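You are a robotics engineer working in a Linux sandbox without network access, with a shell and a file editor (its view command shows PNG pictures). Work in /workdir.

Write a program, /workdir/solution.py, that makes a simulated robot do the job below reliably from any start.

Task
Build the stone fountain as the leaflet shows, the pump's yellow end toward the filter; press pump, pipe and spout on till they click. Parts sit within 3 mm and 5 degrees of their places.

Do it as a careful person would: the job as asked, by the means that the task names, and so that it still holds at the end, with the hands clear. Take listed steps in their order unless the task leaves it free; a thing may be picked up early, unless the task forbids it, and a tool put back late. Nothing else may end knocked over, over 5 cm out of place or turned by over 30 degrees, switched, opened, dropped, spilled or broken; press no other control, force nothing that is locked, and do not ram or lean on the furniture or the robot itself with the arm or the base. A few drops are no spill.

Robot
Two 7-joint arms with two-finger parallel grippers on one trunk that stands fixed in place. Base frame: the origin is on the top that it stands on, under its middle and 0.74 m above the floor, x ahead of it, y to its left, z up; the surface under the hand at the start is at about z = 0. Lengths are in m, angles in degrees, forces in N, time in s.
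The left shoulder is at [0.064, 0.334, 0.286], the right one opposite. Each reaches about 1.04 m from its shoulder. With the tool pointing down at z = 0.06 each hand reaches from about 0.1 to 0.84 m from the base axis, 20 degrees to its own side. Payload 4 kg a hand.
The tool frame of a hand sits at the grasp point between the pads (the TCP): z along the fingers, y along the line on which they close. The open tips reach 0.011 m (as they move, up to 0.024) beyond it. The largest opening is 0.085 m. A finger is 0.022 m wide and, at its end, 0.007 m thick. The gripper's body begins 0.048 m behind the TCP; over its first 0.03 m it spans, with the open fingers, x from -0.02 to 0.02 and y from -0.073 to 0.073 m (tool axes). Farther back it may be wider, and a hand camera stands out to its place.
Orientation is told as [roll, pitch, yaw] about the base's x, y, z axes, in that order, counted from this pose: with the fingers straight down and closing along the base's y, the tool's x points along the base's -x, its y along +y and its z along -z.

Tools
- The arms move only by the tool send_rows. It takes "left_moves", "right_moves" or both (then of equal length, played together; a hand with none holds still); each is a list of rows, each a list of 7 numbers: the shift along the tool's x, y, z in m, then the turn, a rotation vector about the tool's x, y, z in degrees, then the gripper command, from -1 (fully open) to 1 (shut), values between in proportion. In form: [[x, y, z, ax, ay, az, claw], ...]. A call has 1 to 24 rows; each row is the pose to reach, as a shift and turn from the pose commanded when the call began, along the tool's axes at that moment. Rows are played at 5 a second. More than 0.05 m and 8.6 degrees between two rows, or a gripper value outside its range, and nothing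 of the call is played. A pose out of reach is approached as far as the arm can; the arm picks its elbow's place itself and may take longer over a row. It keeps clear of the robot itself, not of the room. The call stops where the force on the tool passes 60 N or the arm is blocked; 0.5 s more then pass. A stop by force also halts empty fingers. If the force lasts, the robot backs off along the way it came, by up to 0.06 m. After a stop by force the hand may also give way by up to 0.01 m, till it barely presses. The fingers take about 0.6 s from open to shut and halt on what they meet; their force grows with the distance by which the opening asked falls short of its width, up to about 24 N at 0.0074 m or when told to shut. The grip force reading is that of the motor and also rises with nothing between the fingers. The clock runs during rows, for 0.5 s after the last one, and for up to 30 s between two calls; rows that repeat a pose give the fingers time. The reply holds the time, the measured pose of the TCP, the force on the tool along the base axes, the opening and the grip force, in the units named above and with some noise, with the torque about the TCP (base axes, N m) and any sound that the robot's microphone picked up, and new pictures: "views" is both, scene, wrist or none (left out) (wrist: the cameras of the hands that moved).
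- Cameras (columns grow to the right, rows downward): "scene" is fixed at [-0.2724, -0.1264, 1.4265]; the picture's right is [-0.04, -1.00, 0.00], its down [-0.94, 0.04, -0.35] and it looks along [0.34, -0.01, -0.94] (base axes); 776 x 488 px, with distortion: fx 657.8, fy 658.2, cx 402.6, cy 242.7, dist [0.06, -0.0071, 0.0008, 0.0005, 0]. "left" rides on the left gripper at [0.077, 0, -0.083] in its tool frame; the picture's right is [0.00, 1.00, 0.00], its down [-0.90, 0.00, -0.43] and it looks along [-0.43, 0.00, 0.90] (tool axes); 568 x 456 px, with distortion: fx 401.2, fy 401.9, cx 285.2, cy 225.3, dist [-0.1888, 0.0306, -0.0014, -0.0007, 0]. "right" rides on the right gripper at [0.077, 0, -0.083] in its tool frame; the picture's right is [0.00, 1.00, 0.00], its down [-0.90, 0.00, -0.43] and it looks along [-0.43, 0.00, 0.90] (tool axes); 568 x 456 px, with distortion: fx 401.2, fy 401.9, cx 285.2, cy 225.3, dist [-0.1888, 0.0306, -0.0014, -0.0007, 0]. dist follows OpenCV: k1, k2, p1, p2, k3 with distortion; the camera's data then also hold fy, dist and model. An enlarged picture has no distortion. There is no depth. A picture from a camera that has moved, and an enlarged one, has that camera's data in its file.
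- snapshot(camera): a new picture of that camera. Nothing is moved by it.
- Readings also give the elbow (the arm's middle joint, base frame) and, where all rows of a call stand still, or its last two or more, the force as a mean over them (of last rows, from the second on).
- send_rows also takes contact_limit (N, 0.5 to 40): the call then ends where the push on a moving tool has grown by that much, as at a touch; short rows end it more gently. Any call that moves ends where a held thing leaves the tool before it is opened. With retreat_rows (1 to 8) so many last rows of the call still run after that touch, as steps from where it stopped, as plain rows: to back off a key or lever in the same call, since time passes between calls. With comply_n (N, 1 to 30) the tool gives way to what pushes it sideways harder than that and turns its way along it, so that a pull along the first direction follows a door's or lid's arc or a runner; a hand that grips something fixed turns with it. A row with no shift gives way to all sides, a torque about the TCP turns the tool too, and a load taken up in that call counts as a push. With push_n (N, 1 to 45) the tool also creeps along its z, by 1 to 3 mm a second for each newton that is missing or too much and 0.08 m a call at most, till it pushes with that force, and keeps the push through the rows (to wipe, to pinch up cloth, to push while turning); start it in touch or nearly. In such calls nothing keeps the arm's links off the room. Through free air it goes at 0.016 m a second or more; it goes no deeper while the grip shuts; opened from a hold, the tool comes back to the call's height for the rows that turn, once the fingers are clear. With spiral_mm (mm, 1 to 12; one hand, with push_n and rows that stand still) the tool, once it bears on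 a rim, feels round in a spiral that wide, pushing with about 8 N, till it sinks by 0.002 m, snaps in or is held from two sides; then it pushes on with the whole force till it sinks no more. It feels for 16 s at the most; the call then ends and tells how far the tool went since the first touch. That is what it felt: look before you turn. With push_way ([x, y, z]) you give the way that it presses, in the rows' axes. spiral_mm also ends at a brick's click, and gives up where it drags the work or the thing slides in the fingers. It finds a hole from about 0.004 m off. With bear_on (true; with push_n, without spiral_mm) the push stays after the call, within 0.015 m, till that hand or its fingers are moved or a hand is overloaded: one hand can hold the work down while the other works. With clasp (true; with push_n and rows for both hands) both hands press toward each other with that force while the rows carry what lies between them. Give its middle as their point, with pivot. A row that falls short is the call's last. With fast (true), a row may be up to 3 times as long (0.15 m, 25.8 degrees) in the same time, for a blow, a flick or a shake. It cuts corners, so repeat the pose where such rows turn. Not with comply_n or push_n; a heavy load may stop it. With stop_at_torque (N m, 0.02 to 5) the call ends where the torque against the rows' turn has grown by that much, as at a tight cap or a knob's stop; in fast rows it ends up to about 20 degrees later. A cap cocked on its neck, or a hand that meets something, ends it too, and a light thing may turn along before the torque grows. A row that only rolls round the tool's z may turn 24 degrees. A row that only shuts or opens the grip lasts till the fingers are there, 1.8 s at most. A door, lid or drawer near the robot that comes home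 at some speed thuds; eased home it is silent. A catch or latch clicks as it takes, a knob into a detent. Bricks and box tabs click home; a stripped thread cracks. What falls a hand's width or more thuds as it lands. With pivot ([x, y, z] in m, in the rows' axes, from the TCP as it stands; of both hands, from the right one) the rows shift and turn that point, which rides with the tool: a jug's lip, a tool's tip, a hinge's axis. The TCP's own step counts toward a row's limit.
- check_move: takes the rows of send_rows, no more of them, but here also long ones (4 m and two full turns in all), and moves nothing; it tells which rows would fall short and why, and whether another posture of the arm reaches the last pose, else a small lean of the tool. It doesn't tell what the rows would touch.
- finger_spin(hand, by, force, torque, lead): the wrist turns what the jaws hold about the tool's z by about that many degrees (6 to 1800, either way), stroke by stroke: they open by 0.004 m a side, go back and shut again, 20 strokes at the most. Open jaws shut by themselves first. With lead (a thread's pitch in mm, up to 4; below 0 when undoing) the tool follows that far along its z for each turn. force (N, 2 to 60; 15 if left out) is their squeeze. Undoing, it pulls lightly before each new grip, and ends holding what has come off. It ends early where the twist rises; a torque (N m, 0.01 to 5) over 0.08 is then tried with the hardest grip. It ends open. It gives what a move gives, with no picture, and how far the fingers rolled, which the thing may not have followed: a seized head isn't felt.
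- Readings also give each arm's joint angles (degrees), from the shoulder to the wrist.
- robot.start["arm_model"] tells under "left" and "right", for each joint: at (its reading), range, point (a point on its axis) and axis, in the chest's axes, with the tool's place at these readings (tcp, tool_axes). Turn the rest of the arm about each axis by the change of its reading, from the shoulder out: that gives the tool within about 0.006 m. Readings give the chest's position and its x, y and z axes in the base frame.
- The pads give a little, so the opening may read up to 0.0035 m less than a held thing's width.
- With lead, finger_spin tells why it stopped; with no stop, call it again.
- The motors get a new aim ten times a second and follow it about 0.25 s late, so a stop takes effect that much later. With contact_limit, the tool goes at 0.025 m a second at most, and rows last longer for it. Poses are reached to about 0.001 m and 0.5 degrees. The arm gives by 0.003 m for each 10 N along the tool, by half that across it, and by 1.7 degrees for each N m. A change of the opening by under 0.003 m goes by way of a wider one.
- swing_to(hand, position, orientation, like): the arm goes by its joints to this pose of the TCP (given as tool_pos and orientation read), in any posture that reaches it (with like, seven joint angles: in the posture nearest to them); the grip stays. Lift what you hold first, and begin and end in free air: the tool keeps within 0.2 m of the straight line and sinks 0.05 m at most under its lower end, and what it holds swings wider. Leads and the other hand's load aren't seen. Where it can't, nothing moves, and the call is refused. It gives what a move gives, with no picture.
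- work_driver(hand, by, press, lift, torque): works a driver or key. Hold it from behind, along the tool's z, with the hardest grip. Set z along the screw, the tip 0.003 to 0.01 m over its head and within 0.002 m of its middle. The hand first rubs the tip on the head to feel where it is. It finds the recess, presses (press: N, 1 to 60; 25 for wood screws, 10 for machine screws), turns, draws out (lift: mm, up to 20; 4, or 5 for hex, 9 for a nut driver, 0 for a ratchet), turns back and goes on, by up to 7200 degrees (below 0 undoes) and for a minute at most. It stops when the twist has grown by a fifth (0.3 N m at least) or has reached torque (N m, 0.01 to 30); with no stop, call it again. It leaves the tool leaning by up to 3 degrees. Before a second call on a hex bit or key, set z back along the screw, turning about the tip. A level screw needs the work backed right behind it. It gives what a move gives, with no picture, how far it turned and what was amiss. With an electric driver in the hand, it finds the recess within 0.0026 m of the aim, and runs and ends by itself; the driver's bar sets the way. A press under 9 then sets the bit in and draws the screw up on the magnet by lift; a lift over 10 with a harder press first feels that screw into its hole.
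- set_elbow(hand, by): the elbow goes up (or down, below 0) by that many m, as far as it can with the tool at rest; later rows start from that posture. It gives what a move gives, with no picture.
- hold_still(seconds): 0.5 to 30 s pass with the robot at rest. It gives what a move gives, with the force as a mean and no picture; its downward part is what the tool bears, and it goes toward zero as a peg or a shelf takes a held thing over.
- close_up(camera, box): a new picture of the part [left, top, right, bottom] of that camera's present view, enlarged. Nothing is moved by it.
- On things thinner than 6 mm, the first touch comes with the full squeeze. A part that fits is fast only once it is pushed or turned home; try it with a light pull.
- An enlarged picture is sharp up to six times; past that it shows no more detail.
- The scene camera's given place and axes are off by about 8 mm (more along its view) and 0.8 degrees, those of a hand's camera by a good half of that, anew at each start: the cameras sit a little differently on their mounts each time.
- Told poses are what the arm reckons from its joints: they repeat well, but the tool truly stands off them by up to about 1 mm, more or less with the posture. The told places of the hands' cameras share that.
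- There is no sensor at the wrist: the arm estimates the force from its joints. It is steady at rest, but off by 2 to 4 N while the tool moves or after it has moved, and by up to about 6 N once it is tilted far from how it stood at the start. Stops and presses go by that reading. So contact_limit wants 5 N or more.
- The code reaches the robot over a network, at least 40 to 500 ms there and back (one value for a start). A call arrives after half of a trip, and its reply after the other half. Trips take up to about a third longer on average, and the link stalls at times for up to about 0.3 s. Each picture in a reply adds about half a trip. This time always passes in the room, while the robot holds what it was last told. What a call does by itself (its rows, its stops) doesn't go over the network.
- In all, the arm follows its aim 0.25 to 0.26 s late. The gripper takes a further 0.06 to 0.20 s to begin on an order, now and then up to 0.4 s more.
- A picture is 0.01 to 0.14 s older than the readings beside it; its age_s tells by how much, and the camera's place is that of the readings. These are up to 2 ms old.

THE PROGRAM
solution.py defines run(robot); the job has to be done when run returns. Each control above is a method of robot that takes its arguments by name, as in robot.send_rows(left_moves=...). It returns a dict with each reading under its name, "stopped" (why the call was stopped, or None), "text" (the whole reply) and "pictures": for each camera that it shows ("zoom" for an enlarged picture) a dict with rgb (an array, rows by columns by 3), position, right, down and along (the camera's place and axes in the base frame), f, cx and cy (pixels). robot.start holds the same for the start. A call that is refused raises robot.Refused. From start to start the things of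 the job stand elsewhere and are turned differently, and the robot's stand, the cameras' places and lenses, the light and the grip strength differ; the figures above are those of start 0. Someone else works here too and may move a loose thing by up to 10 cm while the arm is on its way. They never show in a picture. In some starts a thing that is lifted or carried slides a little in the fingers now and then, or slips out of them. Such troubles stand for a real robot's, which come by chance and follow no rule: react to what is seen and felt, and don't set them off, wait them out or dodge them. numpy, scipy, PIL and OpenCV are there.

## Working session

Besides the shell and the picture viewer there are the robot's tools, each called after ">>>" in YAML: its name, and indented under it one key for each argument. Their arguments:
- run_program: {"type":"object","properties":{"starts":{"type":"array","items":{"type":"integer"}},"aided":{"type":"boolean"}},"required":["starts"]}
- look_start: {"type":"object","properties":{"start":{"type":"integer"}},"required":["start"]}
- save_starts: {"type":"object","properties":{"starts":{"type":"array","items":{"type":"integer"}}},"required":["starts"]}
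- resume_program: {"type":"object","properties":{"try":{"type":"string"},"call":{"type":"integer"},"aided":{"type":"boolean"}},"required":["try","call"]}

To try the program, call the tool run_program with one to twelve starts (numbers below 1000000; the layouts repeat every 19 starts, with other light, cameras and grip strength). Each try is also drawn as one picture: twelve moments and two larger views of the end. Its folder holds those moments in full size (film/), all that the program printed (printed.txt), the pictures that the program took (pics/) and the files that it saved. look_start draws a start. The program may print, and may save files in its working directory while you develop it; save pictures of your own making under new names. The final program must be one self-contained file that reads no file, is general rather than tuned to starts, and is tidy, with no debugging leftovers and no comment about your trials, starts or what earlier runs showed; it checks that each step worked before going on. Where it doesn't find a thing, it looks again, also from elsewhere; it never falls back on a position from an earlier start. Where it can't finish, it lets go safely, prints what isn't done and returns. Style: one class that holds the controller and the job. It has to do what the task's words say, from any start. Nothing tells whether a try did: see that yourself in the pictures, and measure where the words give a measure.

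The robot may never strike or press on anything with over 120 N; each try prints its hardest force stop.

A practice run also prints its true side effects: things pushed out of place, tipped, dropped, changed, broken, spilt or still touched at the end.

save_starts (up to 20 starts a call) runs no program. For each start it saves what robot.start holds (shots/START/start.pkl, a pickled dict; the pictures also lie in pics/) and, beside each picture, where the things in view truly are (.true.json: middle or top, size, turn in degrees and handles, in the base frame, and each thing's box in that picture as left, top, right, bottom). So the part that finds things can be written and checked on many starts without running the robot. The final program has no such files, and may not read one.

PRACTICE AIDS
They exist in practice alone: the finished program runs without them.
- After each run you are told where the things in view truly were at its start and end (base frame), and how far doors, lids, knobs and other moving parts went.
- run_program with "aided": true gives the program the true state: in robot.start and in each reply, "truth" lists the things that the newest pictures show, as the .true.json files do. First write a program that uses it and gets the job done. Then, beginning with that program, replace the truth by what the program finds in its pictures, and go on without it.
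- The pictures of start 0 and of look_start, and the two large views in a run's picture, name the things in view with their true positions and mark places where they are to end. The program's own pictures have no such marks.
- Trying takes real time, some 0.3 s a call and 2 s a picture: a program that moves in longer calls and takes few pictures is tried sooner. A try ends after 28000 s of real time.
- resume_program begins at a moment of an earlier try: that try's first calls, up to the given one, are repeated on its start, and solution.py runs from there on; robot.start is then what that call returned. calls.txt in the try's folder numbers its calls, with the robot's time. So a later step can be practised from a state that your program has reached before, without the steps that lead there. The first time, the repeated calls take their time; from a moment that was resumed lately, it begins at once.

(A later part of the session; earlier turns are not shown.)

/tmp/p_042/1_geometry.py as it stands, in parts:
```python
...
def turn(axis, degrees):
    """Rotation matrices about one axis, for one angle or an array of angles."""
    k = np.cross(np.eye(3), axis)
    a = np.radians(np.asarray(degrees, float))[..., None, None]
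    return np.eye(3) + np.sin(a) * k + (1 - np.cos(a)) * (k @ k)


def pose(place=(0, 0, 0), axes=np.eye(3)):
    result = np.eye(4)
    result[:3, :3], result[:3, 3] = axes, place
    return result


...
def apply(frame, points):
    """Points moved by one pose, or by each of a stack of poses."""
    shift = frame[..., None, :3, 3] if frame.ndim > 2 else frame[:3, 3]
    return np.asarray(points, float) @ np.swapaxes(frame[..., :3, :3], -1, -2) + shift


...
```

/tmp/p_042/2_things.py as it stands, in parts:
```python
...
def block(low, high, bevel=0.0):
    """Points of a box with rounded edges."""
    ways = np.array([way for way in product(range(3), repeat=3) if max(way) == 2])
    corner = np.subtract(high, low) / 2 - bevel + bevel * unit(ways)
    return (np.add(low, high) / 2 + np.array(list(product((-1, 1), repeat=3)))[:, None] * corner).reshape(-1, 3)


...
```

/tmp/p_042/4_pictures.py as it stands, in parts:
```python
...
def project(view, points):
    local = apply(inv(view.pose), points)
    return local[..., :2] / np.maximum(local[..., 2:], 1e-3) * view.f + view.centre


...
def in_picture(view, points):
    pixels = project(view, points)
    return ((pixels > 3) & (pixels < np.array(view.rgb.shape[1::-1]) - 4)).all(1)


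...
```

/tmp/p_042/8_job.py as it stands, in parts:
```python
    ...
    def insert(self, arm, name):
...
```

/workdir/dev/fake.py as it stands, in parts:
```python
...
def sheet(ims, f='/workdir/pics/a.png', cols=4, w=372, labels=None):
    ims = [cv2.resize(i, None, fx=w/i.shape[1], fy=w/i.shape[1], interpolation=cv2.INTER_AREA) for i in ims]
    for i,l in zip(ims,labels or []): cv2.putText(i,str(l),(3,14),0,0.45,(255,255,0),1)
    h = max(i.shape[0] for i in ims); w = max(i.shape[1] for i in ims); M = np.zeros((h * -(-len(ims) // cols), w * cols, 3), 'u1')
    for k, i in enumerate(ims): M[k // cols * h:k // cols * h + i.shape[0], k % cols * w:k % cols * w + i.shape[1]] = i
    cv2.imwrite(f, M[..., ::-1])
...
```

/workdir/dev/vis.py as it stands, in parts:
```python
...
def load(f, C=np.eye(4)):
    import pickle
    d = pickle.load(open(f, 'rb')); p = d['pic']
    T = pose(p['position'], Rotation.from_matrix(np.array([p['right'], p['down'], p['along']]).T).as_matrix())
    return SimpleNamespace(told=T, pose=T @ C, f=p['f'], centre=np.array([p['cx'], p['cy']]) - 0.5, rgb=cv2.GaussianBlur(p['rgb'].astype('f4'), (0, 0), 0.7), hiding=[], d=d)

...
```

```bash
cd /workdir && cat > dev/t_hidden.py <<'EOF'
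"""Last picture of each try that shows pump and filter in the basin; measures both against the basin."""
import sys,glob,json; sys.path.insert(0,'/workdir/dev')
from fake import *
B={'043_start9':(.28,-.232,-173),'043_start10':(.359,-.077,-86),'043_start11':(.362,-.136,-88),'043_start12':(.372,.004,-94),'043_start13':(.208,-.104,-70),
'044_start14':(.271,.062,-99),'044_start15':(.362,.016,-86),'044_start16':(.371,-.073,-86),'044_start17':(.253,-.153,-98),'044_start18':(.336,.019,-92)}
ims=[];labels=[]
for d,(x,y,a) in B.items():
    basin=pose((x,y,0),turn(Z,a)); good=[]
    for f in sorted(glob.glob(f'/workdir/runs/{d}/pics/*_zoom.json')):
        j=json.load(open(f)); P=pose(j['position'],np.array([j['right'],j['down'],j['along']]).T)
        rgb=cv2.imread(f[:-4]+'png')[...,::-1].astype('f4')
        v=SimpleNamespace(pose=P,f=j['f'],centre=np.array([j['cx'],j['cy']])-.5,rgb=rgb,hiding=[],balls=(np.zeros((0,3)),0),n=int(f.split('/')[-1][:3]))
        pts=apply(basin,block((-30,-25,14),(58,25,46)))
        if not in_picture(v,pts).all() or P[2,2]>-0.9: continue
        u=project(v,pts); lo,hi=u.min(0).astype(int),u.max(0).astype(int); c=np.log(rgb[lo[1]:hi[1],lo[0]:hi[0]]+8)
        ye=((c[...,2]-c[...,1]<-.6)&(abs(c[...,0]-c[...,1]-.15)<.2)&(c[...,1]>4.6)).mean(); teal=(c[...,0]-c[...,1]<-.25).mean()
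        if ye>.004 and teal>.15 and hi[0]-lo[0]>90: good.append((v,lo,hi))
    v,lo,hi=good[-1]; m=(lo+hi)//2; r=int((hi-lo).max()*.65)
    ims.append(cv2.resize(cv2.getRectSubPix((255*(v.rgb/255)**.75).astype('u1'),(2*r,2*r),tuple(map(float,m))),(300,300),interpolation=cv2.INTER_CUBIC)); labels.append(f'{d[4:]} pic {v.n}')
sheet(ims,cols=5,w=300,labels=labels)
EOF
python3 dev/t_hidden.py
```

```text
Traceback (most recent call last):
  File "/workdir/dev/t_hidden.py", line 18, in <module>
    v,lo,hi=good[-1]; m=(lo+hi)//2; r=int((hi-lo).max()*.65)
            ~~~~^^^^
IndexError: list index out of range
```

View /workdir/pics/a.png

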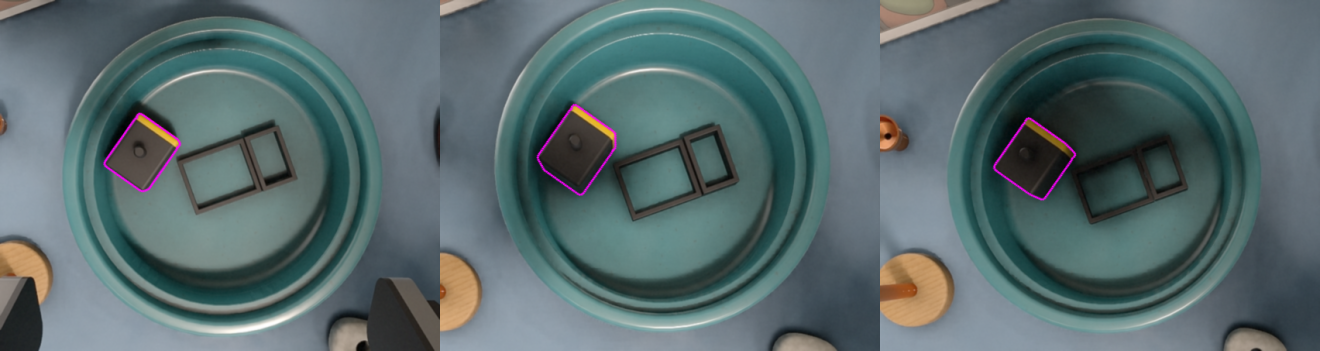

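```bash
cd /workdir && rm pics/a.png && python3 - <<'EOF'
s=open('dev/t_hidden.py').read()
s=s.replace("or P[2,2]>-0.9","or P[2,2]>-0.8").replace("c[...,1]>4.6","c[...,1]>4.2").replace("c[...,0]-c[...,1]<-.25","c[...,0]-c[...,1]<-.12").replace("hi[0]-lo[0]>90","(hi-lo).max()>80").replace("ye>.004","ye>.003")
s=s.replace("    v,lo,hi=good[-1]","    print(d,[g[0].n for g in good])\n    if not good: continue\n    v,lo,hi=good[-1]")
open('dev/t_hidden.py','w').write(s)
EOF
python3 dev/t_hidden.py
```

```text
043_start9 []
043_start10 []
043_start11 []
043_start12 []
043_start13 []
044_start14 []
044_start15 []
044_start16 []
044_start17 []
044_start18 []Traceback (most recent call last):
  File "/workdir/dev/t_hidden.py", line 22, in <module>
    sheet(ims,cols=5,w=300,labels=labels)
    ~~~~~^^^^^^^^^^^^^^^^^^^^^^^^^^^^^^^^
  File "/workdir/dev/fake.py", line 24, in sheet
    h = max(i.shape[0] for i in ims); w = max(i.shape[1] for i in ims); M = np.zeros((h * -(-len(ims) // cols), w * cols, 3), 'u1')
ValueError: max() iterable argument is empty
```

```bash
cd /workdir && sed -i 's|block((-30,-25,14),(58,25,46)))|block((-30,-25,14),(58,25,46))/1000)|' dev/t_hidden.py && python3 dev/t_hidden.py
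```

```text
043_start9 [137, 139, 141]
043_start10 [172, 174, 176]
043_start11 [132, 134, 136, 166, 168, 170]
043_start12 [134, 137, 139]
043_start13 [119, 136, 138, 140]
044_start14 [128, 130, 132]
044_start15 [123, 125, 127]
044_start16 [127, 129, 131]
044_start17 [129, 131, 133]
044_start18 [122, 124, 126]
```

View /workdir/pics/a.png

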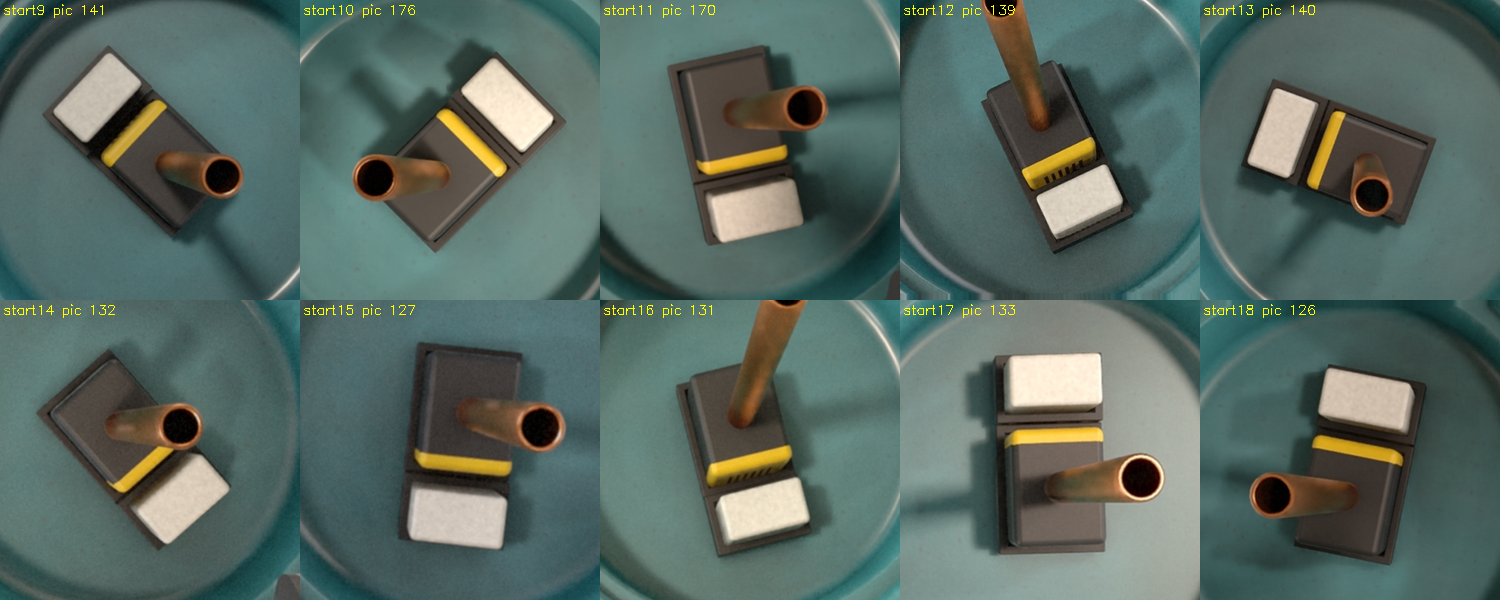

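```bash
cd /workdir && cat > /tmp/ev.py <<'EOF'
import sys,glob; sys.path.insert(0,'/workdir/dev')
from fake import *
ims=[];L=[]
for d,(a,b) in {'043_start10':(-34,-14),'044_start16':(-41,-21),'044_start18':(-45,-25)}.items():
    for f in sorted(glob.glob(f'/workdir/runs/{d}/pics/*_zoom.png'))[a:b]:
        ims.append(cv2.imread(f)[...,::-1].copy()); L.append(d[9:]+':'+f.split('/')[-1][:3])
sheet(ims,cols=10,w=190,labels=L)
EOF
python3 /tmp/ev.py && cmp solution.py runs/044_start18/solution.py && cmp solution.py runs/043_start9/solution.py && echo same
```

```text
same
```

View /workdir/pics/a.png

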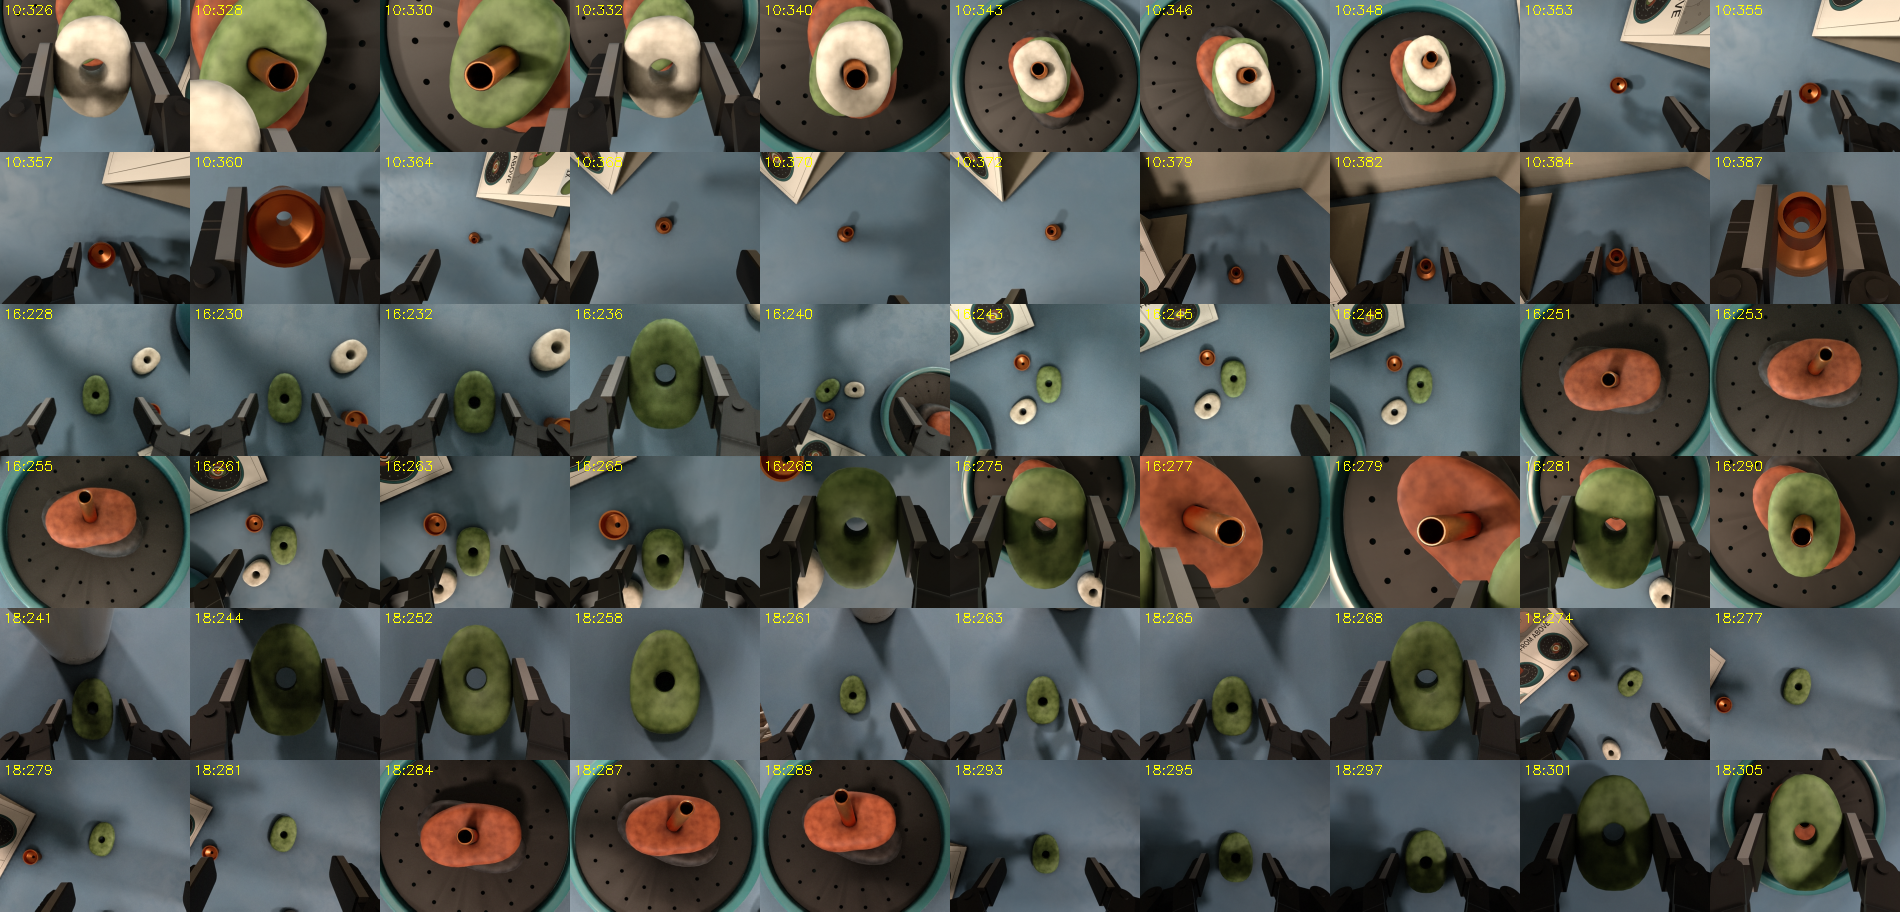

